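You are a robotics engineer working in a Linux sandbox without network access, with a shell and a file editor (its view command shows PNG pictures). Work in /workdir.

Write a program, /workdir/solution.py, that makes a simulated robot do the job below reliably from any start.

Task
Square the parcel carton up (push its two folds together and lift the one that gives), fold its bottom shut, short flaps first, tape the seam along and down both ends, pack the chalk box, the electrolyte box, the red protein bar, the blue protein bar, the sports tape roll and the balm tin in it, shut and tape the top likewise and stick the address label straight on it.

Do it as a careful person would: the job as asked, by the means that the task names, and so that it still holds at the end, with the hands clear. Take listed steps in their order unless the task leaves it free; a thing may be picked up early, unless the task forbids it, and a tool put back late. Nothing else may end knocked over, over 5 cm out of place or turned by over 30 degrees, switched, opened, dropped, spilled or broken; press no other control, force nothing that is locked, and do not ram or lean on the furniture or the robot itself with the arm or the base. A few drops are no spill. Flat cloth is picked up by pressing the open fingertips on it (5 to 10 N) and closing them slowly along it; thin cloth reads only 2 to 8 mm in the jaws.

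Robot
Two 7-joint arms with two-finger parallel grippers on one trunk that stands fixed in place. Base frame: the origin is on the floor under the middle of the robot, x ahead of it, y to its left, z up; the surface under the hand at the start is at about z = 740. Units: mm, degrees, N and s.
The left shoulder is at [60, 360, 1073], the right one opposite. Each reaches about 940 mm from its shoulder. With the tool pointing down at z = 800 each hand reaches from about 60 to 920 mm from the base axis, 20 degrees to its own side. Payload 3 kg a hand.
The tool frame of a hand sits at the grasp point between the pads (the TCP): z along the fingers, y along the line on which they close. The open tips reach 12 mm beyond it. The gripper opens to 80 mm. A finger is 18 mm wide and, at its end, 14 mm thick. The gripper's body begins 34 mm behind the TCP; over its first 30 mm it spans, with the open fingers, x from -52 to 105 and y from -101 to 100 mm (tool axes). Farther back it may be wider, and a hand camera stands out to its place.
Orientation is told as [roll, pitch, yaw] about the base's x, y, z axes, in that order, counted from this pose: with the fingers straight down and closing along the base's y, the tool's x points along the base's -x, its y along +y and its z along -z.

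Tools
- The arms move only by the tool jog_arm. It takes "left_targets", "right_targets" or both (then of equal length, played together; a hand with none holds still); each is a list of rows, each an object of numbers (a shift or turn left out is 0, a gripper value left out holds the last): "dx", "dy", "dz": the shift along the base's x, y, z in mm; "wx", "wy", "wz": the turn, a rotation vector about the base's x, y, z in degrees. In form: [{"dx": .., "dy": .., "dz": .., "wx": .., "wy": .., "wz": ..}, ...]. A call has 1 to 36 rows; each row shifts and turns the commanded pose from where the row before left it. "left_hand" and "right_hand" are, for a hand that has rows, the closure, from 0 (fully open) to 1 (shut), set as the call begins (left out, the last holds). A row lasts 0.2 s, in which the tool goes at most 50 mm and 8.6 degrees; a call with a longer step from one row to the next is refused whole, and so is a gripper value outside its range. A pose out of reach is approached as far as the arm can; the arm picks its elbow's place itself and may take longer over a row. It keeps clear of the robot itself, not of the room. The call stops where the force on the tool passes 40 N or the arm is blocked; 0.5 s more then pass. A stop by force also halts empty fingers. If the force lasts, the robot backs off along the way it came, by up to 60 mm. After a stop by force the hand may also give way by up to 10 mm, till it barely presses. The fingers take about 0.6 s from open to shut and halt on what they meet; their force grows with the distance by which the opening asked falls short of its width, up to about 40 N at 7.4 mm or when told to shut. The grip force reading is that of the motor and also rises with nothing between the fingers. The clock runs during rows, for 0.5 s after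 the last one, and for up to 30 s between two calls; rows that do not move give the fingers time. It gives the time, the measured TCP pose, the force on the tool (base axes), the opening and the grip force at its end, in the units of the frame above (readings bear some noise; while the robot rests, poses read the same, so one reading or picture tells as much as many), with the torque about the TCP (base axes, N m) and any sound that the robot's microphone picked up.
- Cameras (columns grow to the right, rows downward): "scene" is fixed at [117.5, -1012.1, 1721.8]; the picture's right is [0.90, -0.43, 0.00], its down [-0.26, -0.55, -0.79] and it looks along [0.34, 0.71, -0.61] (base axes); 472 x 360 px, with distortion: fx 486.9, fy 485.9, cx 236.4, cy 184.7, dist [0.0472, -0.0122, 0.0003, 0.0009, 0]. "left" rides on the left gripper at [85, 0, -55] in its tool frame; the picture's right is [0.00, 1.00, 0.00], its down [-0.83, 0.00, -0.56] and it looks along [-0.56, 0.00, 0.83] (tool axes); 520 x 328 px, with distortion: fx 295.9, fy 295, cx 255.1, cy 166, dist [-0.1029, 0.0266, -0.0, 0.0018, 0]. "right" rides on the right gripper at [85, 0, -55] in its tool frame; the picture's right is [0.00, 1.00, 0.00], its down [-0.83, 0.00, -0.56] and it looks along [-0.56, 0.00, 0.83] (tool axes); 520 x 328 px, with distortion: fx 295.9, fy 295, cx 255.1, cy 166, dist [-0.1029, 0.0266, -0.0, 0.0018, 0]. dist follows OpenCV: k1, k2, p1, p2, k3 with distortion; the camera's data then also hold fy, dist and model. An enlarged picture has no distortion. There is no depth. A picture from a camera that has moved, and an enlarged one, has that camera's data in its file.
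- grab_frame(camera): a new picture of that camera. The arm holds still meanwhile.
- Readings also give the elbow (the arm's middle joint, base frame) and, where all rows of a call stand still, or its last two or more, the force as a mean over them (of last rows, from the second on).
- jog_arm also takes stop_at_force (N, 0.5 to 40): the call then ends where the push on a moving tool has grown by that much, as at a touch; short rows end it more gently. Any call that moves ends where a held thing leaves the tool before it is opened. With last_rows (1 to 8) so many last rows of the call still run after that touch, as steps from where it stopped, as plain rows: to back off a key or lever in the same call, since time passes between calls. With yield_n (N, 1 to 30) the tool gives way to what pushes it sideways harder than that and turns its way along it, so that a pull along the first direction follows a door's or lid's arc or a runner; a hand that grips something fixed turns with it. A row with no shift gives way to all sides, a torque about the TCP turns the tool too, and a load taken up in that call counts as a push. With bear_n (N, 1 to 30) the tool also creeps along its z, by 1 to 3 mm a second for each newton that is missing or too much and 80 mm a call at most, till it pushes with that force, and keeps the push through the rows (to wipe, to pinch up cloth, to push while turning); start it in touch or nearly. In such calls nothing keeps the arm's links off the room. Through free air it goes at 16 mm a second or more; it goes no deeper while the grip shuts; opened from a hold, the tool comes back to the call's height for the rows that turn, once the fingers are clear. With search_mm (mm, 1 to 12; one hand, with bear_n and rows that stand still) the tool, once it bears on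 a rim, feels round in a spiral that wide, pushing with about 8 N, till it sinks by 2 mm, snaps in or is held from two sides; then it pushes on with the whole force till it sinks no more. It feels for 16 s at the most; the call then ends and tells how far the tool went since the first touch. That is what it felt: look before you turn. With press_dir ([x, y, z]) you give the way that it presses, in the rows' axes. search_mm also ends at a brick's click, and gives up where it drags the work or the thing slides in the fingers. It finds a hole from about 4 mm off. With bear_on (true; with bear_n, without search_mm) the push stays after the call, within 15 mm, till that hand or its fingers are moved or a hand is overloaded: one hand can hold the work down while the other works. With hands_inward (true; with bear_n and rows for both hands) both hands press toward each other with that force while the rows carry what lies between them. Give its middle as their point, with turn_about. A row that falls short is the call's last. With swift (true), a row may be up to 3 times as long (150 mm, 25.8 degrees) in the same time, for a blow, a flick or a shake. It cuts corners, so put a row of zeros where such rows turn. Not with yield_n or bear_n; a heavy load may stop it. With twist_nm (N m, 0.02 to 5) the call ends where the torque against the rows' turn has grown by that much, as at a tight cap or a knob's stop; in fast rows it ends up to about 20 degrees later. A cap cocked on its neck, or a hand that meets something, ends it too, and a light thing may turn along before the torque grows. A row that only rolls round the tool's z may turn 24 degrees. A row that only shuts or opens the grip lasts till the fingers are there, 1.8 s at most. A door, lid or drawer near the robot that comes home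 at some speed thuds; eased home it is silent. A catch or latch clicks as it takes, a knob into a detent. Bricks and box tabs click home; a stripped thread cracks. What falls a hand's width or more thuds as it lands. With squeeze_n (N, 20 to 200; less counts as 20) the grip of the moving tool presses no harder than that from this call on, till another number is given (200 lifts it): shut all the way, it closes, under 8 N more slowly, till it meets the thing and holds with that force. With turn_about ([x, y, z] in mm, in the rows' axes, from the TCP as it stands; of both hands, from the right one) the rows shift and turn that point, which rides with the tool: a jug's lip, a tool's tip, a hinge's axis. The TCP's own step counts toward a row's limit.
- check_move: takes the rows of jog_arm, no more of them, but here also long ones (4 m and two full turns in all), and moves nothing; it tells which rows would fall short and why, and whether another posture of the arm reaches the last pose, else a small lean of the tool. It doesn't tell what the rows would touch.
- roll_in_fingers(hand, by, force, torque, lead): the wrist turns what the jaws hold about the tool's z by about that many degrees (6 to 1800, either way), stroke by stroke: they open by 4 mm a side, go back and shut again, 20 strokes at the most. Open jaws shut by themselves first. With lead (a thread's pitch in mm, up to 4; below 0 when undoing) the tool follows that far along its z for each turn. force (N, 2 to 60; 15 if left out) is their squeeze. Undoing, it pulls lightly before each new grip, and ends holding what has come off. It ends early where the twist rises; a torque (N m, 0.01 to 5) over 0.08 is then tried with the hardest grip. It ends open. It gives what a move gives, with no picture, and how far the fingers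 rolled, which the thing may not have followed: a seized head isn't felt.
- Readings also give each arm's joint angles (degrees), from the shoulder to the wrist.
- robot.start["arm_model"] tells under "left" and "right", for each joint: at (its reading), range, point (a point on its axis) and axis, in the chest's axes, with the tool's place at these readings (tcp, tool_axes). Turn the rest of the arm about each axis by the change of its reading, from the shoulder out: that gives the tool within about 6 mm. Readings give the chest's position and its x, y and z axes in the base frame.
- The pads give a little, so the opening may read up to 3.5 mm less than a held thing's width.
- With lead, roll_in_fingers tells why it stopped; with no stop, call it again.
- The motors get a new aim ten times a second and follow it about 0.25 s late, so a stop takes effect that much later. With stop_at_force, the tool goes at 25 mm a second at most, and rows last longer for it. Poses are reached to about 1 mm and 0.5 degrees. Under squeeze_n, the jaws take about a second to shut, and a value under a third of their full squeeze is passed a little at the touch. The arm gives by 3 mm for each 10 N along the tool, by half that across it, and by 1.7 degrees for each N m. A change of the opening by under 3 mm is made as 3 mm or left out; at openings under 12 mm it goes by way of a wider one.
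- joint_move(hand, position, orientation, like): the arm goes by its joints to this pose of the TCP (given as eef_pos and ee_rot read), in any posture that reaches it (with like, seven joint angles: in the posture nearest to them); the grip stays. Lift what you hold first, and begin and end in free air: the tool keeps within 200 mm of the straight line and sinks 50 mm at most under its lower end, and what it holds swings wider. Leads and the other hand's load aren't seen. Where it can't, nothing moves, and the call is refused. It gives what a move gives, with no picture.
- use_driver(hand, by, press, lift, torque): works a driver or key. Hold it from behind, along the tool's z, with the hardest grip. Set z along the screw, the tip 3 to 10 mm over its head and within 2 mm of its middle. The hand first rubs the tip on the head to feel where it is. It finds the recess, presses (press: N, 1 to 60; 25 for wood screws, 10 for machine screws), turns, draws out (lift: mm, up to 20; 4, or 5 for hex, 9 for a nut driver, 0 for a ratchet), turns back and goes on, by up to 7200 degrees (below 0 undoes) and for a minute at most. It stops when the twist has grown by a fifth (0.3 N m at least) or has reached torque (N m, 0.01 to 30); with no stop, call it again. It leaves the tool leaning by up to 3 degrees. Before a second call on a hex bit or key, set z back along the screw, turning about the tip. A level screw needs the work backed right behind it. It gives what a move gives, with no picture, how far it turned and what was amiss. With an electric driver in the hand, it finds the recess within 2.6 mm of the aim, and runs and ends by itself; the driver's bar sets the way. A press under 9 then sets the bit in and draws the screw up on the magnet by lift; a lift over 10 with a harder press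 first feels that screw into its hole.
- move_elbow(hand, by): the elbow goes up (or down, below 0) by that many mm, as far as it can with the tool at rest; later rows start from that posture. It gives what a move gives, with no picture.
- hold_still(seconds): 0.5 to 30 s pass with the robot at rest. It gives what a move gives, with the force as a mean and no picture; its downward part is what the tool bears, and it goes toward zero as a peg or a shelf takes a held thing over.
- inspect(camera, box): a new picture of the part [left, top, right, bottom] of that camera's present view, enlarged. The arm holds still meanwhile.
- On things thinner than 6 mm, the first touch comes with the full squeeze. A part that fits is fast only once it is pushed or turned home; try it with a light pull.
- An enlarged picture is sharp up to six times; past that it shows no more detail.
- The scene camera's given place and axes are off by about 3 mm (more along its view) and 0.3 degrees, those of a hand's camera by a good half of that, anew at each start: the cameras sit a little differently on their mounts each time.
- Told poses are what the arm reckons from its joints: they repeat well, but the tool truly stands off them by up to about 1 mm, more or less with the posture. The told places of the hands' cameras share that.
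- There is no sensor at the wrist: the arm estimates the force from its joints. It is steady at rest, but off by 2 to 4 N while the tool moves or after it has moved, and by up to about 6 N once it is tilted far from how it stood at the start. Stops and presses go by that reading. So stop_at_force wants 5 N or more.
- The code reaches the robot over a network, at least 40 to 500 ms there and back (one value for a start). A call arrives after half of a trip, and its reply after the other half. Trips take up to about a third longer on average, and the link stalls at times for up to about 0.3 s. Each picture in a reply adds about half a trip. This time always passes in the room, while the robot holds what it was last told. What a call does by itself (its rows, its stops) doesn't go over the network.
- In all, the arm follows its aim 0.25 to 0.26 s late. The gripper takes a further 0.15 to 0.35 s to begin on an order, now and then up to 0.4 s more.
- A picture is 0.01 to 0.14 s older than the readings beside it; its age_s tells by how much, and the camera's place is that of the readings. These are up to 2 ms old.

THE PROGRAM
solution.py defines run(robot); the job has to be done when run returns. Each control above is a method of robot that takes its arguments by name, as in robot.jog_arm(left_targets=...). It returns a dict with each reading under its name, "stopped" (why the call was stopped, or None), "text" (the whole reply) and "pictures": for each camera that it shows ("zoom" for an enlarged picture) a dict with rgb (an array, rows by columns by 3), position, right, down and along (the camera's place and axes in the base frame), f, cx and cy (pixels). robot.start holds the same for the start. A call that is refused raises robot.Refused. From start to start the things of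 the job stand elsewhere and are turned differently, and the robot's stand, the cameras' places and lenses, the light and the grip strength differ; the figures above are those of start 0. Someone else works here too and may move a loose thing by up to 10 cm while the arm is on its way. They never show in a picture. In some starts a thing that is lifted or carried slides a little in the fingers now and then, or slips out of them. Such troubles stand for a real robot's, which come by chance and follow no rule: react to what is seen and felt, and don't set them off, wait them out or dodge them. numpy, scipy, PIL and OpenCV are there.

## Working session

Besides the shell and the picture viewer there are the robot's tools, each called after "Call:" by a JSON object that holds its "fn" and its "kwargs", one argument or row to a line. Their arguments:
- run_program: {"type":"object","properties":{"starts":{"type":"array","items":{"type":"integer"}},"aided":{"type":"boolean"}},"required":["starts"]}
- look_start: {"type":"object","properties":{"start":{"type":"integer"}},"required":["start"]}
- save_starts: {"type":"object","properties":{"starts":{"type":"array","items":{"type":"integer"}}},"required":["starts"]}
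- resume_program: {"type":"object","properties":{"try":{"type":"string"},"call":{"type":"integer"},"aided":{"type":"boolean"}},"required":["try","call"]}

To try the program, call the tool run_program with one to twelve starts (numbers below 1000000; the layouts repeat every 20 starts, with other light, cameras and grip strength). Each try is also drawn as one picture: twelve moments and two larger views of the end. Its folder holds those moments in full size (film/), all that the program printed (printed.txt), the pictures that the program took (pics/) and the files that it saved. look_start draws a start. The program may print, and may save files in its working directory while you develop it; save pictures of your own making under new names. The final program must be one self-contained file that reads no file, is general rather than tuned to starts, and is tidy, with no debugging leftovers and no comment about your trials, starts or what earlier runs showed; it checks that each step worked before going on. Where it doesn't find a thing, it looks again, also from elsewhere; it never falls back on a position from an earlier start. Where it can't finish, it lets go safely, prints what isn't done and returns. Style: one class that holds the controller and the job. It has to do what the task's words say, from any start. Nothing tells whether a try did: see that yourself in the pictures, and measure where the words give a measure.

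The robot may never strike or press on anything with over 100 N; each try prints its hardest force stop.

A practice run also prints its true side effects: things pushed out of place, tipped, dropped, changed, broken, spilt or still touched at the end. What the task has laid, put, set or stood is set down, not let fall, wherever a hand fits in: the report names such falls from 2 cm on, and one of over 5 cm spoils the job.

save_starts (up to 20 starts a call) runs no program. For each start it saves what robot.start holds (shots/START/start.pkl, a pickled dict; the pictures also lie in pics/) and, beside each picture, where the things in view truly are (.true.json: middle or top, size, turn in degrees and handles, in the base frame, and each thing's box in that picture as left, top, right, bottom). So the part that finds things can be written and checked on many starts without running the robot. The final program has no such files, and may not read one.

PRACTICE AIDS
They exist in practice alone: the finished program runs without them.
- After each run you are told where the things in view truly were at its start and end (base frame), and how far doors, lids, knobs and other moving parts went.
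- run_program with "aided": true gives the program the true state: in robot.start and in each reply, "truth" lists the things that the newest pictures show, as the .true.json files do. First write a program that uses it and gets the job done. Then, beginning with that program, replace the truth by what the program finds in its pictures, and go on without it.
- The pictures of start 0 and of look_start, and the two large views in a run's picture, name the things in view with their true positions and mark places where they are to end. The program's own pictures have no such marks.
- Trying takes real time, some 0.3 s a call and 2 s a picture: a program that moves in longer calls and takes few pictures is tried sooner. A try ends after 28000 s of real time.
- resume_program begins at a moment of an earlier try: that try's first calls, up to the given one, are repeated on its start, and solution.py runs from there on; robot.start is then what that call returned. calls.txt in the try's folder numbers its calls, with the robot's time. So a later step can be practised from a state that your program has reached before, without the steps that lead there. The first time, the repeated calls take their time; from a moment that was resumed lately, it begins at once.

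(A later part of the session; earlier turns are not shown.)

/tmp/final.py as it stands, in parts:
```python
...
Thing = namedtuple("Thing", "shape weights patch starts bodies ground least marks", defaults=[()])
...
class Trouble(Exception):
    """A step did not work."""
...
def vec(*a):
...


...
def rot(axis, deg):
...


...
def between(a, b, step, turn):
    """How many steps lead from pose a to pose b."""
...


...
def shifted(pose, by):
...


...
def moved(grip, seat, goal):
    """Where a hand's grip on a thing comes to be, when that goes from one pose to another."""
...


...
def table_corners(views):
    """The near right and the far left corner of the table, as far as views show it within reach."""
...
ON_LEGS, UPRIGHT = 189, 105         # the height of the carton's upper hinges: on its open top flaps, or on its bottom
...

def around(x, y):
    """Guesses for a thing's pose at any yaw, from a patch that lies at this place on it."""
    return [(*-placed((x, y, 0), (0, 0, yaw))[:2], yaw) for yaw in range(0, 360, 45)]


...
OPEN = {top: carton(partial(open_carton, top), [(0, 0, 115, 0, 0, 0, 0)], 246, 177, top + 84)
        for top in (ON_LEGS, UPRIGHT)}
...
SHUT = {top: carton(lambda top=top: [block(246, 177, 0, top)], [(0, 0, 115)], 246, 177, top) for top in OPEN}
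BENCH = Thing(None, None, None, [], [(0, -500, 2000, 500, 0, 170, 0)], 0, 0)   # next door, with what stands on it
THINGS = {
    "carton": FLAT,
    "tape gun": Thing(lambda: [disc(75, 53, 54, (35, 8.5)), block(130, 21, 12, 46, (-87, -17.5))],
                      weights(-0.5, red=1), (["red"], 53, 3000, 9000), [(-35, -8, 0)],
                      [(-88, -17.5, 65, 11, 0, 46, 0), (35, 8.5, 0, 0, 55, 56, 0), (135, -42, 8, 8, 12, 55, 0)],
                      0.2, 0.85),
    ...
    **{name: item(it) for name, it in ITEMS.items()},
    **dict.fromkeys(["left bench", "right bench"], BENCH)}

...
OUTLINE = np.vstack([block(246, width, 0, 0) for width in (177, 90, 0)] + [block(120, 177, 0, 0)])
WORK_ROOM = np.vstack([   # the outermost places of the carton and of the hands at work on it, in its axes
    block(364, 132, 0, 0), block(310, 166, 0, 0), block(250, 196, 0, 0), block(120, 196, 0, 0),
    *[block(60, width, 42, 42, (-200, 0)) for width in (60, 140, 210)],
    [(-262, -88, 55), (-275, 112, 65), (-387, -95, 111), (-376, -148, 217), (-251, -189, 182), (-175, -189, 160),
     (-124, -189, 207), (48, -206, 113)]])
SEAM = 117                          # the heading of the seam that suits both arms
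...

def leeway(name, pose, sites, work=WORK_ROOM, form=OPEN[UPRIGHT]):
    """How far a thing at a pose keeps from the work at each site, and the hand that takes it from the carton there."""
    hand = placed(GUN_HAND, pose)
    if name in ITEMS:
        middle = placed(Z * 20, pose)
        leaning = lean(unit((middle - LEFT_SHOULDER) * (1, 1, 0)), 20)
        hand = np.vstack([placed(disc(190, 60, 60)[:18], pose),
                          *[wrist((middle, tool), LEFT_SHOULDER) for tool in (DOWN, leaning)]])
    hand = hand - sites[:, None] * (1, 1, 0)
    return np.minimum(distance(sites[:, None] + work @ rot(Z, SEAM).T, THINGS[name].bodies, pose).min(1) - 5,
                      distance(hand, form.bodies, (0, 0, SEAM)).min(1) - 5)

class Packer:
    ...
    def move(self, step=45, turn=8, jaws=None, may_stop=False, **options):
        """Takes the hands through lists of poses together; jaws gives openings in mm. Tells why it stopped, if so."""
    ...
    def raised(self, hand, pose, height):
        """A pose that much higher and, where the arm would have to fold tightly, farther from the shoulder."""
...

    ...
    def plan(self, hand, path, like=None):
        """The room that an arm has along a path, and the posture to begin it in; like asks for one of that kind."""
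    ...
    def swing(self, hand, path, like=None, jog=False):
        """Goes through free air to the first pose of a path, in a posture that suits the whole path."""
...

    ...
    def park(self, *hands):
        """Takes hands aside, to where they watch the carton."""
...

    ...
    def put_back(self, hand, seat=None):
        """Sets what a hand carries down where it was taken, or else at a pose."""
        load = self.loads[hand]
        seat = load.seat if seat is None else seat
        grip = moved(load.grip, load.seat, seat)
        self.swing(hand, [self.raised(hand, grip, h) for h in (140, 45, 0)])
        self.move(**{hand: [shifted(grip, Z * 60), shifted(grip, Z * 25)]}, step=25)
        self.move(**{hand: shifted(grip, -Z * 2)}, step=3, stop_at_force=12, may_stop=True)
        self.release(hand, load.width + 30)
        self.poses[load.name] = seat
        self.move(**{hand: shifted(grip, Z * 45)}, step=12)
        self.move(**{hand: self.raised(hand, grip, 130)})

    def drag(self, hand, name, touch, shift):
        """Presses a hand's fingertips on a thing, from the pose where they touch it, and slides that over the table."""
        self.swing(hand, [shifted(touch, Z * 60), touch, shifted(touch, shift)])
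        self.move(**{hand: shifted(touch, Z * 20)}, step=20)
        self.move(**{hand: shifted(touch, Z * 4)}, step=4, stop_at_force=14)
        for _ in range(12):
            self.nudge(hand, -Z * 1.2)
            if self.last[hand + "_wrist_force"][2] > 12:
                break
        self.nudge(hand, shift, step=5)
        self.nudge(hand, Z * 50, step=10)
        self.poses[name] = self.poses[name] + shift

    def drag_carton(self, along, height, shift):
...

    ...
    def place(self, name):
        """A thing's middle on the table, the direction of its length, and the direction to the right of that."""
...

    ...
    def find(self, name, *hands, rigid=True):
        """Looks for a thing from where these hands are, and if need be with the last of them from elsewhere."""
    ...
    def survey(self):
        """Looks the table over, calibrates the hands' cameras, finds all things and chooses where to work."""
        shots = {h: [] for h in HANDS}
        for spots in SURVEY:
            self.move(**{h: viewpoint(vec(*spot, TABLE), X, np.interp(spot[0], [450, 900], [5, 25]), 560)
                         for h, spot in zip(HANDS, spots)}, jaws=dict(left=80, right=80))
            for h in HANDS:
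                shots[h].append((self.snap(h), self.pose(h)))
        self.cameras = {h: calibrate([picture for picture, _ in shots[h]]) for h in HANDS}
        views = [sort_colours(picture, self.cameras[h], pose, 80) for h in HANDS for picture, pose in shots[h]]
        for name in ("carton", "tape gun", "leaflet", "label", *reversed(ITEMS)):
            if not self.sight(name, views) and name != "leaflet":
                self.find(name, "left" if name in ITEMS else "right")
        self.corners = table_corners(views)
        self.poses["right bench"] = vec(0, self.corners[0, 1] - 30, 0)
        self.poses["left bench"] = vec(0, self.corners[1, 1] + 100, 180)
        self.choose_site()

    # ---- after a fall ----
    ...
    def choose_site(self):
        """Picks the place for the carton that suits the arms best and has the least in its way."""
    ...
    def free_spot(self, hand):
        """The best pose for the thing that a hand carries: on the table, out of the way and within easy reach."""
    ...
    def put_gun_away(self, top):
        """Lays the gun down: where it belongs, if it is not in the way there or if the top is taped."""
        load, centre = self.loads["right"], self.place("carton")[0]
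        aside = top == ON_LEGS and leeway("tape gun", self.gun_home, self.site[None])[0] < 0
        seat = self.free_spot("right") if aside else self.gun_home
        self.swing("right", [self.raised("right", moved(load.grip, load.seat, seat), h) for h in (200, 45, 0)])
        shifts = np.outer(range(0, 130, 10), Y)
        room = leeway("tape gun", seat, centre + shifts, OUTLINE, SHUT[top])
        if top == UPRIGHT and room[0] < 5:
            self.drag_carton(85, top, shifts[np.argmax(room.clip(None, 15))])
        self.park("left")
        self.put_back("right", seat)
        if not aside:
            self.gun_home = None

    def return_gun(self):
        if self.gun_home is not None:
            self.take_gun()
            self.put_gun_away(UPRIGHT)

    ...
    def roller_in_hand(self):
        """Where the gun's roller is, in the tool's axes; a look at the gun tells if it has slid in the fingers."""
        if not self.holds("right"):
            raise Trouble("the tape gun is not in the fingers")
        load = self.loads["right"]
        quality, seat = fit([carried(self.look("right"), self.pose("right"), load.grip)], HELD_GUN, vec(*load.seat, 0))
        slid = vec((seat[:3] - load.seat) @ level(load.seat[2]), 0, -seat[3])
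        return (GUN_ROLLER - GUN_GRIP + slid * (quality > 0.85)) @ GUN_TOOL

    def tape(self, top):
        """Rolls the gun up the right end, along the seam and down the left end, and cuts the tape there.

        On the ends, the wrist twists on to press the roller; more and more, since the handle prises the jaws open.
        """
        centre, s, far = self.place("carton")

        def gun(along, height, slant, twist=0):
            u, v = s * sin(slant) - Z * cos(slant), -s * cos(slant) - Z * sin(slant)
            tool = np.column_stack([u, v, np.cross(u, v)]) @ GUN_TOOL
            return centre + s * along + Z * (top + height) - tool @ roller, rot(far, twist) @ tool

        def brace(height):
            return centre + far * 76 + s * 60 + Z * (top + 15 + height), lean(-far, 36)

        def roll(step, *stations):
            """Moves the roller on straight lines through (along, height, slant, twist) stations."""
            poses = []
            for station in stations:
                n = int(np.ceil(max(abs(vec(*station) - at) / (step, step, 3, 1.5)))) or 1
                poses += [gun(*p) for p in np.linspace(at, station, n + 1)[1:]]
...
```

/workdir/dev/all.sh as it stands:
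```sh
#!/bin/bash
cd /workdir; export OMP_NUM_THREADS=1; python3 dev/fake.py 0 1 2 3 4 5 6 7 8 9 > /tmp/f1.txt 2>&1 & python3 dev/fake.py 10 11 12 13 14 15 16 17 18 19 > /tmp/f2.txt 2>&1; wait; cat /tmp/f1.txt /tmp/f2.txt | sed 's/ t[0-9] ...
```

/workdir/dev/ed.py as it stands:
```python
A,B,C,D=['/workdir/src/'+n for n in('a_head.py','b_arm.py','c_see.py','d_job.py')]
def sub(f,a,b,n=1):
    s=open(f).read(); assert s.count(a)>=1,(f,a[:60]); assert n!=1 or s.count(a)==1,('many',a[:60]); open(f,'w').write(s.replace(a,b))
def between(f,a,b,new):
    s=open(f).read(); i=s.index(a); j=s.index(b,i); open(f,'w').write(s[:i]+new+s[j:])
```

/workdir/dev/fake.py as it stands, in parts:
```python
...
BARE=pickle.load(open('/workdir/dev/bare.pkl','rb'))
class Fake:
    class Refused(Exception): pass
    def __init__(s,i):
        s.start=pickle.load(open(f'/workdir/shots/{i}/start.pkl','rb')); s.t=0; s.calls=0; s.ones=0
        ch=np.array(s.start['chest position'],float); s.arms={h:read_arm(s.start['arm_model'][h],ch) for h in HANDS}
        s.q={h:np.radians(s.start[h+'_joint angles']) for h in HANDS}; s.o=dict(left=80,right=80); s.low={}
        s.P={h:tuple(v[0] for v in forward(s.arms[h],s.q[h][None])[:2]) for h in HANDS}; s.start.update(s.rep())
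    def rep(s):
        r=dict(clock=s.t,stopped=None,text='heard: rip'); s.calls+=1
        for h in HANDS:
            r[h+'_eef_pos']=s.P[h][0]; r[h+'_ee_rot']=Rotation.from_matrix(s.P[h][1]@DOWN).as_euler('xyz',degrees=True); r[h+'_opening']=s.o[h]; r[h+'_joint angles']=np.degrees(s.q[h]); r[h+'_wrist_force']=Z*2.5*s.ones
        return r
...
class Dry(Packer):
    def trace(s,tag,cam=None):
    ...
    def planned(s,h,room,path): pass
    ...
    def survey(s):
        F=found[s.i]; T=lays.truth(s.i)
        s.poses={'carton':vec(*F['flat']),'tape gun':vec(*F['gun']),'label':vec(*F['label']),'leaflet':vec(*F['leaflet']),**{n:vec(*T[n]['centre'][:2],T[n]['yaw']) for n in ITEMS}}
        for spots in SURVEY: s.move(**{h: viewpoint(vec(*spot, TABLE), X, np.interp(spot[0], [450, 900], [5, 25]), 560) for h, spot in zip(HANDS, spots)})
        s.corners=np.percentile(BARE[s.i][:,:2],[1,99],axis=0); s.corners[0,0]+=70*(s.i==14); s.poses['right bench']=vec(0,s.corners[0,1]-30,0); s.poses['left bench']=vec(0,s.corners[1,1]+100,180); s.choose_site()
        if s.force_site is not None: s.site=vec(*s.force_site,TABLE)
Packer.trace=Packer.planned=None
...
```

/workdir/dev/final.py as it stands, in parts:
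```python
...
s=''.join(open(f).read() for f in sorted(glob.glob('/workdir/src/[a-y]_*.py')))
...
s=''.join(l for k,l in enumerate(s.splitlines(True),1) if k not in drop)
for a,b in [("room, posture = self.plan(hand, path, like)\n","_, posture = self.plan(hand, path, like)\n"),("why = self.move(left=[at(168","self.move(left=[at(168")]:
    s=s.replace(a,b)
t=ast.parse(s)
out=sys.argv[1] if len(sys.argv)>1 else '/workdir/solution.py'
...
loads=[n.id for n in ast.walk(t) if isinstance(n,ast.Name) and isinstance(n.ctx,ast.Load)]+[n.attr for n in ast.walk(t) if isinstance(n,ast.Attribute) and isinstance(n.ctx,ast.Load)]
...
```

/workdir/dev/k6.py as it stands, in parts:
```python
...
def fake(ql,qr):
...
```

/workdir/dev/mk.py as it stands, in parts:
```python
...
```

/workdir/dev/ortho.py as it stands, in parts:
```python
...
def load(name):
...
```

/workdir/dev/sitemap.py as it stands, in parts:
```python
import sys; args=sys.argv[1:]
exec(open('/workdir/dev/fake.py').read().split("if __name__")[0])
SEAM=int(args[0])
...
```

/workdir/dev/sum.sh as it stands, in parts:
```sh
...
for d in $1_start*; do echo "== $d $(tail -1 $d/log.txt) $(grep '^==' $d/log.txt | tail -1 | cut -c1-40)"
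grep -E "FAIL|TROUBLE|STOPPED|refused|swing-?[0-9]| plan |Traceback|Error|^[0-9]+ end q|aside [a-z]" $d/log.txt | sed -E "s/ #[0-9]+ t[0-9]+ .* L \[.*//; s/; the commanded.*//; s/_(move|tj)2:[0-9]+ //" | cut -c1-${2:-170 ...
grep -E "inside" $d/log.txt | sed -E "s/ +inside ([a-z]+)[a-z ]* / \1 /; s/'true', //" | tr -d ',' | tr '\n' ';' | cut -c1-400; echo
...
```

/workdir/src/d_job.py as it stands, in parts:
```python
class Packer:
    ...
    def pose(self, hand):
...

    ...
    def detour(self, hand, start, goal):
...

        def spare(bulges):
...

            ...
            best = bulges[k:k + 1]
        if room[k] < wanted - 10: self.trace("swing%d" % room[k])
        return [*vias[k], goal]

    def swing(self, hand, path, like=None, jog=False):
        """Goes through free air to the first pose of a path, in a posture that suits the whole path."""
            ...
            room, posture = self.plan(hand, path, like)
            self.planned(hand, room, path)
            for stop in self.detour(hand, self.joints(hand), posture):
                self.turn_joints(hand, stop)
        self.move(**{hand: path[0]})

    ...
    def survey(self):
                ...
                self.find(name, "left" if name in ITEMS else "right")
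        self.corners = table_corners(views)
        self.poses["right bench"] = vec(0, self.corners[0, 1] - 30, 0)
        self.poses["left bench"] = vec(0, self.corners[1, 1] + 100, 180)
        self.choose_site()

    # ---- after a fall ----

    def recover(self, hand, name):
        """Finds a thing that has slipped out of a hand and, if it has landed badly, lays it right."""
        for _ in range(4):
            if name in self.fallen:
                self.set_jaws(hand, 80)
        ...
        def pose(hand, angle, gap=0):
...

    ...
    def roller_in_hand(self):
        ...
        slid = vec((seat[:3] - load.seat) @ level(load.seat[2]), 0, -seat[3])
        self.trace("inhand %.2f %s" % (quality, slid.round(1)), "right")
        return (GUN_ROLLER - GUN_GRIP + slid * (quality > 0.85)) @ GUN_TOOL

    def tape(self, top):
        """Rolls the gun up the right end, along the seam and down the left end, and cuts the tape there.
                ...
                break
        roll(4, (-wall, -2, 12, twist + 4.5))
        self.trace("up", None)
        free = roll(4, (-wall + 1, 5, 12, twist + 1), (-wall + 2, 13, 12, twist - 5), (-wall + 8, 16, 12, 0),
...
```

View /workdir/runs/095_start7/pics/000_scene.png

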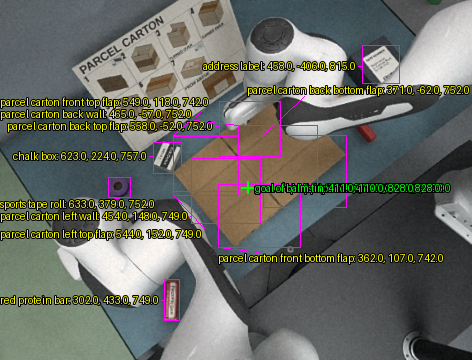

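```bash
cd /workdir && cat > /tmp/e1.py <<'EOF'
exec(open('/workdir/dev/ed.py').read())
sub(C,'''BENCH = Thing(None, None, None, [], [(0, -500, 2000, 500, 0, 170, 0)], 0, 0)   # next door, with what stands on it
''','')
sub(C,'''def around(x, y):''','''def barrier(height):
    """All that lies to the right of a line, up to a height."""
    return Thing(None, None, None, [], [(0, -500, 2000, 500, 0, height, 0)], 0, 0)


def around(x, y):''')
sub(C,'''    **dict.fromkeys(["left bench", "right bench"], BENCH)}''','''    "left bench": barrier(170), "right bench": barrier(170), "wall": barrier(2000)}''')
sub(D,'''        self.poses["left bench"] = vec(0, self.corners[1, 1] + 100, 180)
''','''        self.poses["left bench"] = vec(0, self.corners[1, 1] + 100, 180)
        self.poses["wall"] = vec(self.corners[1, 0], 0, 90)
''')
sub(D,'''                break
        roll(4, (-wall, -2, 12, twist + 4.5))''','''                break
        else:
            roll(6, (-wall - 8, -50, 12, 0), (-wall - 40, -50, 12, 0))
            raise Trouble("the tape does not take")
        roll(4, (-wall, -2, 12, twist + 4.5))''')
sub(D,'''        self.trace("inhand %.2f %s" % (quality, slid.round(1)), "right")
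''','''        self.trace("inhand %.2f %s" % (quality, slid.round(1)), "right")
        if quality > 0.85 and abs(seat[3]) > 8:
            raise Trouble("the tape gun has turned in the fingers")
''')
sub(D,'''        if room[k] < wanted - 10: self.trace("swing%d" % room[k])
''','''        if room[k] < wanted - 10: self.trace("swing%d" % room[k])
        if room[k] < min(wanted, 0) - 15:
            raise Trouble(f"the {hand} hand finds no free way")
''')
sub(D,'''            self.planned(hand, room, path)
''','''            self.planned(hand, room, path)
            if room < -60:
                raise Trouble(f"the {hand} arm does not reach")
''')
sub(D,'''        self.move(**{hand: [shifted(grip, Z * 60), shifted(grip, Z * 25)]}, step=25)
''','''        self.move(**{hand: [shifted(grip, Z * 60), shifted(grip, Z * 25)]}, stop_at_force=14)
''')
sub(D,'''            if self.last[hand + "_wrist_force"][2] > 12:
                break
''','''            if self.last[hand + "_wrist_force"][2] > 12:
                break
        else:
            raise Trouble(f"the fingers find no hold on the {name}")
''')
sub(C,"def leeway(name, pose, sites, work=WORK_ROOM, form=OPEN[UPRIGHT]):","def leeway(name, pose, sites, seam=SEAM, work=WORK_ROOM, form=OPEN[UPRIGHT]):")
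sub(C,"work @ rot(Z, SEAM).T, THINGS[name].bodies","work @ rot(Z, seam).T, THINGS[name].bodies")
sub(C,"form.bodies, (0, 0, SEAM))","form.bodies, (0, 0, seam))")
between(D,'''        load, centre = self.loads["right"], self.place("carton")[0]
        aside =''','''    def return_gun''','''        load = self.loads["right"]
        aside = top == ON_LEGS and leeway("tape gun", self.gun_home, self.site[None])[0] < 0
        seat = self.free_spot("right") if aside else self.gun_home
        self.swing("right", [self.raised("right", moved(load.grip, load.seat, seat), h) for h in (200, 45, 0)])
        if top == UPRIGHT:
            self.clear_gun_home()
        self.park("left")
        self.put_back("right", seat)
        if not aside:
            self.gun_home = None

    def clear_gun_home(self):
        """Slides the taped carton to the left, if it stands where the gun belongs."""
        shifts = np.outer(range(0, 130, 10), Y)
        for wanted in (5, 0, 0, 0):
            room = leeway("tape gun", self.gun_home, self.place("carton")[0] + shifts, self.poses["carton"][2],
                          OUTLINE, SHUT[UPRIGHT])
            if room[0] >= wanted:
                return
            self.drag_carton(85, UPRIGHT, shifts[np.argmax(room.clip(None, 15))])
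            self.park("left")
            self.find("carton", "left")
        raise Trouble("the carton stays in the gun's way")

''')
sub('/workdir/dev/final.py','''("room, posture = self.plan(hand, path, like)\\n","_, posture = self.plan(hand, path, like)\\n"),''','')
sub('/workdir/dev/fake.py',"s.choose_site()\n        if","s.poses['wall']=vec(WALL,0,90); s.choose_site()\n        if")
sub('/workdir/dev/fake.py',"class Fake:","WALL=990\nclass Fake:")
EOF
python3 /tmp/e1.py; grep -hE "pressed|slid" runs/09[1-4]_start*/log.txt | sed -E 's/#[0-9]+ t[0-9]+ //' | cut -c1-150 | head -40; python3 - <<'EOF'
import pickle,glob
for f in sorted(glob.glob('/workdir/runs/09[1-4]_start*/state1.pkl')):
    S=pickle.load(open(f,'rb')); n=int(f.split('start')[1].split('/')[0]); print(n%20, S['extra']['corners'].round().ravel().tolist(), S['poses'].get('leaflet',[0])[0].round(), end=' | ')
EOF
```

```text
159 pressed  L [-4,1,15] o65.8 m47 R [-1,-1,-5] o22.1 m37
160 slid  L [0,-7,11] o65.8 m42 R [-1,-1,-5] o22.1 m37
26 pressed [546, 2, 742] -90.0 0 kw=178 L [-4,4,14] o65.5 m54 R [1,1,0] o80.0 m39
27 slid [547, 16, 742] -90.0 0 kw=178 L [1,-6,11] o65.5 m55 R [1,2,0] o80.0 m39
20 pressed kw=178 L [-2,3,14] o65.3 m45 R [1,1,1] o80.0 m58
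21 slid kw=178 L [1,-3,12] o65.5 m48 R [1,1,1] o80.0 m58
15 pressed [620, 30, 742] -96.0 0 kw=178 L [-3,2,15] o66.0 m49 R [-1,2,2] o80.0 m58
16 slid [623, 50, 742] -96.0 0 kw=178 L [3,-6,12] o65.9 m50 R [-1,2,2] o80.0 m58
71 pressed [444, -66, 876] -63.0 90 fbf=53 kbf=53 L [0,0,-1] o66.1 m41 R [-1,2,13] o10.6 m42
72 slid [444, -66, 876] -63.0 90 fbf=53 kbf=53 L [0,0,-1] o66.1 m41 R [3,-2,11] o9.5 m32
25 pressed kw=178 L [-1,4,13] o66.3 m42 R [1,0,0] o51.9 m38
26 slid kw=178 L [-6,-1,12] o66.0 m47 R [1,0,0] o51.9 m38
31 pressed [412, 59, 742] -85.0 0 kw=178 L [-4,2,14] o66.3 m44 R [2,-1,2] o40.2 m36
32 slid [424, 59, 742] -85.0 0 kw=178 L [-6,-3,12] o66.0 m47 R [2,-1,2] o40.2 m36
163 pressed  L [-3,4,14] o66.1 m42 R [2,1,-4] o22.0 m35
164 slid  L [-2,-4,14] o65.8 m32 R [2,1,-4] o22.0 m35
20 pressed [552, -27, 742] -58.0 0 kw=178 L [-1,4,13] o65.5 m47 R [1,-3,-1] o79.9 m58
21 slid [539, -6, 742] -58.0 0 kw=178 L [3,-4,9] o65.5 m51 R [1,-2,-1] o79.9 m58
22 pressed kw=178 L [0,2,13] o65.7 m38 R [-2,0,-2] o80.0 m58
23 slid kw=178 L [2,-5,12] o65.5 m42 R [-2,0,-1] o80.0 m58
174 pressed [565, 0, 792] -63.0 90  L [-5,5,15] o65.5 m40 R [1,-2,-5] o21.8 m20
175 slid [566, 47, 792] -63.0 90  L [-1,-4,11] o65.5 m34 R [1,-2,-5] o21.8 m20
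178 pressed  L [-3,4,14] o66.4 m41 R [2,2,-4] o22.0 m20
179 slid  L [0,-6,11] o66.4 m38 R [2,2,-4] o22.0 m20
26 pressed kw=178 L [-5,4,16] o65.7 m42 R [1,-1,0] o51.9 m41
27 slid kw=178 L [-7,-2,17] o65.4 m47 R [1,-1,0] o51.9 m41
183 pressed [576, 3, 792] -62.0 90  L [-4,4,13] o66.0 m41 R [0,2,-3] o22.0 m20
184 slid [577, 19, 792] -62.0 90  L [-1,-5,11] o66.0 m38 R [0,2,-3] o22.0 m20
176 pressed ftf=52 ktf=43 rtf=87 L [0,-1,2] o66.1 m41 R [0,2,-5] o22.0 m20
177 slid ftf=52 ktf=43 rtf=87 L [0,-1,2] o66.1 m35 R [0,1,-5] o22.0 m20
183 pressed  L [-2,2,13] o65.8 m41 R [-1,5,-3] o22.1 m20
184 slid  L [-1,-5,12] o65.8 m37 R [-1,5,-3] o22.1 m20
0 [390.0, -590.0, 1040.0, 580.0] 960.0 | 1 [340.0, -680.0, 1030.0, 480.0] 920.0 | 3 [340.0, -680.0, 1030.0, 480.0] 876.0 | 5 [440.0, -640.0, 1040.0, 530.0] 1008.0 | 6 [250.0, -640.0, 1010.0, 530.0] 812.0 | 7 [250.0, -610.0, 1020.0, 580.0] 785.0 | 8 [440.0, -640.0, 1040.0, 530.0] 1002.0 | 9 [250.0, -590.0, 1000.0, 580.0] 811.0 | 11 [340.0, -690.0, 1030.0, 430.0] 908.0 | 13 [250.0, -640.0, 1030.0, 530.0] 810.0 | 14 [340.0, -540.0, 1030.0, 630.0] 915.0 | 15 [390.0, -690.0, 1040.0, 480.0] 975.0 | 10 [390.0, -690.0, 1040.0, 480.0] 960.0 | 3 [340.0, -680.0, 1030.0, 480.0] 879.0 | 7 [250.0, -610.0, 1020.0, 580.0] 785.0 | 9 [250.0, -600.0, 1010.0, 580.0] 812.0 | 13 [250.0, -640.0, 1030.0, 530.0] 810.0 | 16 [280.0, -640.0, 1030.0, 530.0] 856.0 | 19 [270.0, -640.0, 1030.0, 530.0] 842.0 | 18 [390.0, -680.0, 1040.0, 480.0] 933.0 | 2 [440.0, -640.0, 1040.0, 530.0] 1010.0 | 5 [440.0, -640.0, 1040.0, 530.0] 1010.0 | 8 [440.0, -640.0, 1040.0, 530.0] 1000.0 | 10 [390.0, -690.0, 1040.0, 480.0] 960.0 | 9 [250.0, -600.0, 1020.0, 580.0] 812.0 | 6 [250.0, -640.0, 1030.0, 560.0] 812.0 | 7 [250.0, -590.0, 1030.0, 580.0] 787.0 | 9 [250.0, -590.0, 990.0, 580.0] 811.0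 | 18 [390.0, -680.0, 1040.0, 480.0] 933.0 | 2 [440.0, -640.0, 1040.0, 530.0] 1011.0 | 5 [440.0, -640.0, 1040.0, 530.0] 1010.0 | 10 [390.0, -690.0, 1040.0, 480.0] 959.0 | 5 [440.0, -640.0, 1040.0, 530.0] 1010.0 | 
```

```bash
cd /workdir && cat > /tmp/e2.py <<'EOF'
exec(open('/workdir/dev/ed.py').read())
between(D,'''        self.corners = table_corners(views)
''','''    # ---- after a fall''','''        self.corners = table_corners(views)
        self.fence()
        self.choose_site()

    def fence(self):
        """Notes what bounds the table: the wall behind all things, and the benches next door with what is on them."""
        self.poses["wall"] = vec(max(self.corners[1, 0], *[pose[0] + 150 for pose in self.poses.values()]), 0, 90)
        self.poses["right bench"] = vec(0, self.corners[0, 1] - 30, 0)
        self.poses["left bench"] = vec(0, self.corners[1, 1] + 100, 180)

''')
sub('/workdir/dev/fake.py',"s.poses['right bench']=vec(0,s.corners[0,1]-30,0); s.poses['left bench']=vec(0,s.corners[1,1]+100,180); s.poses['wall']=vec(WALL,0,90);","s.corners[1,0]=WALL; s.fence();")
sub('/workdir/dev/fake.py',"Z*2.5*s.ones","Z*2.5*s.ones")
EOF
python3 /tmp/e2.py; time dev/all.sh 2>&1 | cut -c1-330
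```

```text
0 site [530. -20.] room 87 reach 0 spot 53 30 aside tape gun [ 480. -380. -77.] spot 59 30 aside chalk box [480. 500. -91.] spot 56 30 slid open_tube.l.carton/arm=-19 tape.r.JOINT=8 put_in.l.carton/arm=-6
1 site [510. -45.] room 94 reach 0 spot 63 30 aside chalk box [620. 380. -9.] spot 50 30 aside blue protein bar [560. 220. 24.] slid open_tube.l.carton/arm=-17 tape.r.JOINT=7 put_in.l.carton/arm=-13
2 site [580. -15.] room 97 reach 0 slid open_tube.l.carton/arm=-12 pick.l.JOINT=4 put_in.l.carton/arm=-6
3 site [520. -40.] room 48 reach 5 spot 55 30 aside red protein bar [ 600. 300. -101.] slid open_tube.l.blue=-3 open_tube.l.carton/arm=-19 tape.r.JOINT=6 put_in.l.carton/arm=-6
4 site [520. -20.] room 24 reach 2 spot 40 30 aside tape gun [ 600. -320. -28.] slid spot 41 30 open_tube.l.carton/arm=-1 tape.r.JOINT=8 tape.r.ARMS=0 put_in.l.carton/arm=-6
5 site [580. -35.] room 102 reach 0 slid open_tube.l.carton/arm=-11 put_in.l.carton/arm=-6
6 site [475. -45.] room 19 reach 0 spot 45 30 aside tape gun [ 740. -340. 2.] spot 45 30 rake [104. -60. 0.] merit 32 plan 3 put_back.r.JOINT=5 open_tube.l.blue=-5 open_tube.l.carton/arm=-18 fold_short.l.JOINT=9 tape.r.JOINT=6 tape.r.ARMS=1 put_in.l.carton/arm=-8 rake.l.JOINT=3 rake.l.red=-8
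7 site [485. -35.] room 17 reach 4 spot 52 30 aside tape gun [ 700. -400. 29.] spot 54 30 rake [116. -31. 0.] merit 32 plan 1 slid open_tube.l.carton/arm=-17 tape.r.JOINT=7 tape.r.ARMS=-1 pick.l.JOINT=5 put_in.l.carton/arm=-10 rake.l.JOINT=1 rake.l.red=-8
8 site [580. -45.] room 63 reach 0 put_in.l.carton/arm=-6
9 site [480. -35.] room 14 reach 3 spot 45 30 aside tape gun [ 720. -280. 2.] spot 62 30 aside chalk box [640. 340. 108.] spot 45 30 spot 65 30 rake [104. 60. 0.] merit 32 plan 6 slid put_back.r.JOINT=6 pick.l.leaflet=-4 open_tube.l.blue=-3 open_tube.l.carton/arm=-0 fold_short.l.JOINT=9 tape.r.JOINT=7 tape.r.ARMS=-1 put_in.l.car
10 site [530. -45.] room 111 reach 0 spot 60 30 aside chalk box [640. 320. 159.] slid open_tube.l.blue=-4 open_tube.l.carton/arm=-6 tape.r.JOINT=7 put_in.l.carton/arm=-12
11 site [525. -30.] room 77 reach 13 spot 59 30 aside chalk box [ 640. 360. -161.] rake [-39. -10. 0.] merit 34 plan 39 spot 30 30 aside blue protein bar [480. 340. -64.] rake.l.blue=-8 stand_up.l.ARMS=-0 tape.r.JOINT=8 put_in.l.carton/arm=-9
12 site [580. -20.] room 90 reach 0 slid open_tube.l.red=-12 open_tube.l.blue=-16 open_tube.l.carton/arm=-16 pick.l.JOINT=6 put_in.l.carton/arm=-11
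13 site [480. -35.] room 14 reach 3 spot 39 30 aside tape gun [ 740. -340. 2.] spot 61 30 aside electrolyte box [600. 260. 123.] slid spot 39 30 rake [100. 0. 0.] merit 33 plan 10 open_tube.l.carton/arm=-19 fold_short.l.JOINT=9 tape.r.JOINT=7 tape.r.ARMS=-1 put_in.l.carton/arm=-10 rake.l.balm=-11
14 site [480. -40.] room 14 reach 0 spot 27 30 aside tape gun [ 780. -280. -6.] spot 27 30 slid open_tube.l.carton/arm=-18 fold_short.l.JOINT=9 tape.r.JOINT=7 tape.r.ARMS=1 put_in.l.carton/arm=-10
15 site [530. -45.] room 105 reach 0 spot 52 30 aside red protein bar [580. 360. -88.] slid open_tube.l.carton/arm=-18 tape.r.JOINT=7 put_in.l.carton/arm=-7
16 site [520. -20.] room 24 reach 2 spot 40 30 aside tape gun [ 600. -320. -28.] slid spot 41 30 rake [ 39. -10. 0.] merit 34 plan 12 rake [60. 0. 0.] merit 34 plan 11 open_tube.l.carton/arm=-11 tape.r.JOINT=8 tape.r.ARMS=0 rake.l.chalk=-20 rake.l.red=-8 pick.l.JOINT=5 put_in.l.carton/arm=-12
17 site [530. -20.] room 26 reach 0 spot 37 30 aside tape gun [ 500. -380. -54.] spot 55 30 open_tube.l.carton/arm=-14 tape.r.JOINT=8 put_in.l.carton/arm=-6
18 site [530. -45.] room 85 reach 0 spot 60 30 aside tape gun [ 620. -380. 7.] spot 43 30 aside red protein bar [540. 420. 81.] spot 60 30 slid open_tube.l.sports=-4 tape.r.JOINT=7 put_in.l.carton/arm=-6
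19 site [490. -30.] room 21 reach 1 rake [80. 0. 0.] merit 33 plan 13 open_tube.l.carton/arm=-19 tape.r.JOINT=7 tape.r.ARMS=-2 put_in.l.carton/arm=-5 rake.l.sports=-14
real	3m43.367s
user	6m57.787s
sys	0m4.378s
```

```bash
cd /workdir/runs && for d in 094_start2 094_start5 094_start10 094_start18 094_start25 094_start30; do echo "== $d"; awk '/== drop/{p=1} p' $d/log.txt | grep -E "TRUE|forms|toppled|TROUBLE|laid|== " | sed -E 's/#[0-9]+ t[0-9]+.*//; s/  +/ /g' | cut -c1-150 | uniq | head -22; done
```

```text
== 094_start2
== drop step 7 
 TRUE [([623.0, -245.0, 771.0], -2.0, 3)]
== redo step 8 
 forms 0.98 0.01 0.61 0.06 ([623.0, -245.0, 771.0], -2.0, 3)
== drop step 9 
 TRUE [([624.0, -296.0, 826.0], 29.0, 88)]
== redo step 10 
 forms 0.58 0.00 0.00 0.94 ([669.0, -269.0, 827.0], 13.0, 90)
97 toppled 
 forms 0.00 0.00 0.00 0.00 ([641.0, -175.0, 776.0], -40.0, 178)
 forms 0.00 0.00 0.17 0.00
 forms 0.00 0.00 0.00 0.00
TROUBLE _redo:1950 take_gun:1481 recover:987 Trouble('the tape gun is not to be found')
 forms 0.00 0.00 0.00 0.00 ([641.0, -175.0, 776.0], -40.0, 178)
 forms 0.00 0.00 0.00 0.00
TROUBLE _redo:1950 take_gun:1481 recover:987 Trouble('the tape gun is not to be found')
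 forms 0.00 0.00 0.00 0.00 ([641.0, -175.0, 776.0], -40.0, 178)
 forms 0.00 0.00 0.01 0.00
 forms 0.00 0.00 0.00 0.00
TROUBLE _redo:1950 take_gun:1481 recover:987 Trouble('the tape gun is not to be found')
 forms 0.00 0.00 0.00 0.00 ([641.0, -175.0, 776.0], -40.0, 178)
 forms 0.00 0.00 0.01 0.00
== 094_start5
== drop step 7 
 TRUE []
== redo step 8 
 forms 0.97 0.05 0.26 0.09
== drop step 9 
 TRUE []
== redo step 10 
 forms 0.61 0.00 0.04 0.94
77 toppled 
 forms 0.00 0.00 0.04 0.00
 forms 0.00 0.11 0.03 0.00
 forms 0.00 0.00 0.00 0.00
 forms 0.00 0.00 0.01 0.00
 forms 0.00 0.02 0.00 0.00
 forms 0.43 0.00 0.00 0.00
 forms 0.00 0.00 0.00 0.00
 forms 0.00 0.00 0.03 0.00
 forms 0.00 0.00 0.00 0.00
 forms 0.43 0.00 0.00 0.00
TROUBLE _redo:1950 take_gun:1481 recover:987 Trouble('the tape gun is not to be found')
 forms 0.00 0.00 0.05 0.00
 forms 0.00 0.08 0.03 0.00
== 094_start10
== 094_start18
== drop step 7 
 TRUE []
== redo step 8 
 forms 0.97 0.00 0.59 0.26
== drop step 9 
 TRUE []
== redo step 10 
 forms 0.67 0.00 0.84 0.14
TROUBLE _redo:1950 take_gun:1481 recover:989 topple:1022 _move2:1901 Trouble("stopped in row 4 (right hand): the force on the tool changed by as much 
96 toppled 
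 forms 0.00 0.88 0.00 0.03
102 laid 
 forms 0.97 0.03 0.62 0.36
== drop step 11 
 TRUE []
== redo step 12 
 forms 0.68 0.41 0.00 0.00
 forms 0.71 0.00 0.00 0.00
 forms 0.98 0.28 0.30 0.30
== 094_start25
== drop step 7 
 TRUE [([667.0, -289.0, 769.0], 17.0, 0)]
== redo step 8 
 forms 0.98 0.00 0.63 0.42 ([667.0, -289.0, 769.0], 17.0, 0)
== drop step 9 
 TRUE [([666.0, -326.0, 825.0], 10.0, 90)]
== redo step 10 
 forms 0.60 0.00 0.00 0.94 ([675.0, -322.0, 827.0], 6.0, 90)
83 toppled 
 forms 0.00 0.00 0.00 0.00 ([642.0, -210.0, 773.0], -44.0, 175)
 forms 0.00 0.00 0.07 0.00
 forms 0.00 0.00 0.00 0.00
TROUBLE _redo:1950 take_gun:1481 recover:987 Trouble('the tape gun is not to be found')
 forms 0.00 0.00 0.00 0.00 ([642.0, -210.0, 773.0], -44.0, 175)
 forms 0.00 0.00 0.07 0.00
 forms 0.00 0.00 0.00 0.00
TROUBLE _redo:1950 take_gun:1481 recover:987 Trouble('the tape gun is not to be found')
 forms 0.00 0.00 0.00 0.00 ([642.0, -210.0, 773.0], -44.0, 175)
 forms 0.00 0.00 0.08 0.00
 forms 0.00 0.00 0.00 0.00
TROUBLE _redo:1950 take_gun:1481 recover:987 Trouble('the tape gun is not to be found')
 forms 0.00 0.00 0.00 0.00 ([642.0, -210.0, 773.0], -44.0, 175)
== 094_start30
== drop step 7 
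 TRUE [([581.0, -348.0, 769.0], -19.0, 0)]
== redo step 8 
 forms 0.98 0.00 0.64 0.32 ([581.0, -348.0, 769.0], -19.0, 0)
== drop step 9 
 TRUE [([582.0, -363.0, 828.0], 3.0, 88)]
== redo step 10 
 forms 0.45 0.00 0.96 0.66 ([557.0, -319.0, 789.0], -10.0, 90)
81 toppled 
 forms 0.00 0.03 0.00 0.00 ([557.0, -276.0, 770.0], 15.0, 174)
 forms 0.00 0.18 0.00 0.00 ([557.0, -276.0, 770.0], 15.0, 174)
 forms 0.46 0.96 0.00 0.02 ([557.0, -276.0, 770.0], 15.0, 174)
TROUBLE _redo:1950 take_gun:1481 recover:993 flip_gun:1082 _move2:1901 Trouble('right hand out of reach, approached as far as the arm can: row 3 (row 
95 laid 
 forms 0.98 0.01 0.64 0.40 ([596.0, -357.0, 769.0], 3.0, 0)
== drop step 11 
 TRUE [([488.0, -300.0, 785.0], -7.0, 90)]
== redo step 12 
 forms 0.44 0.00 0.00 0.00 ([488.0, -300.0, 785.0], -7.0, 90)
 forms 0.00 0.00 0.00 0.00 ([488.0, -300.0, 785.0], -7.0, 90)
 forms 0.47 0.00 0.94 0.67 ([488.0, -300.0, 785.0], -7.0, 90)
113 toppled 
```

```bash
cd /workdir/runs && grep -H "Trouble" 093_start*/printed.txt | cut -c1-200; for r in 086 087 090 091 092 094; do grep -H "TROUBLE.*\(leaves\|left the\|slipp\)" ${r}_start*/log.txt | sed -E 's/\/log.txt:TROUBLE//; s/:[0-9]+//g; s/Trouble\(.*//' ; done
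```

```text
093_start160/printed.txt:Trouble in trying to tape the top: the strip is not whole
093_start163/printed.txt:Trouble in trying to pack the red protein bar: stopped (left hand): the held thing left the tool; the commanded pose is now the measured one
093_start164/printed.txt:Trouble in trying to pack the chalk box: stopped in row 6 (left hand): the held thing left the tool; the commanded pose is now the measured one
093_start165/printed.txt:Trouble in trying to pack the blue protein bar: stopped in row 7 (left hand): the held thing left the tool; the commanded pose is now the measured one
093_start167/printed.txt:Trouble in trying to open the carton: stopped in row 19 (left hand): the force on the tool passed its limit at 40 N (the readings are from after the stop); the commanded pose 
093_start169/printed.txt:Trouble in trying to pack the red protein bar: stopped in row 5 (left hand): the force on the tool changed by as much as was asked; the commanded pose now lies on the row's li
093_start169/printed.txt:Trouble in trying to pack the red protein bar: stopped in row 5 (left hand): the force on the tool changed by as much as was asked; the commanded pose now lies on the row's li
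093_start169/printed.txt:Trouble in trying to pack the red protein bar: stopped in row 5 (left hand): the force on the tool changed by as much as was asked; the commanded pose now lies on the row's li
093_start169/printed.txt:Trouble in trying to pack the red protein bar: stopped in row 5 (left hand): the force on the tool changed by as much as was asked; the commanded pose now lies on the row's li
093_start170/printed.txt:Trouble in trying to tape the bottom: stopped (right hand): the held thing left the tool; the commanded pose is now the measured one
093_start170/printed.txt:Trouble in trying to pack the electrolyte box: stopped in row 7 (left hand): the held thing left the tool; the commanded pose is now the measured one
093_start170/printed.txt:Trouble in trying to tape the top: stopped (right hand): the held thing left the tool; the commanded pose is now the measured one
093_start170/printed.txt:Trouble in trying to put the tape gun back: stopped in row 7 (right hand): the held thing left the tool; the commanded pose is now the measured one
087_start101 pack pick lift _move2 
087_start101 pack pick lift _move2 
087_start108 pack put_in swing _tj2 
087_start108 pack put_in swing _tj2 
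087_start111 seal put_gun_away park swing _tj2 
090_start125 pack put_in swing _tj2 
090_start127 take_label _move2 
090_start127 take_label _move2 
090_start127 take_label _move2 
090_start128 pack pick lift _move2 
090_start130 seal take_gun lift _move2 
090_start134 pack put_in swing _tj2 
090_start134 pack put_in swing _tj2 
090_start135 seal tape swing _tj2 
091_start140 pack pick lift _move2 
091_start141 make_room put_back _move2 
091_start141 seal tape swing _tj2 
091_start151 make_room pick lift _move2 
091_start151 seal tape swing _tj2 
091_start151 pack pick lift _move2 
091_start154 pack pick lift _move2 
091_start154 pack put_in swing _tj2 
092_start147 pack pick lift _move2 
092_start147 seal take_gun lift _move2 
094_start25 _repick pick lift _move2 
```

```bash
cd /workdir && python3 dev/mk.py set='MAXT=8' && df -h /workdir | tail -1
```

```text
/dev/vda        252G  9.8G   72G  13% /
```

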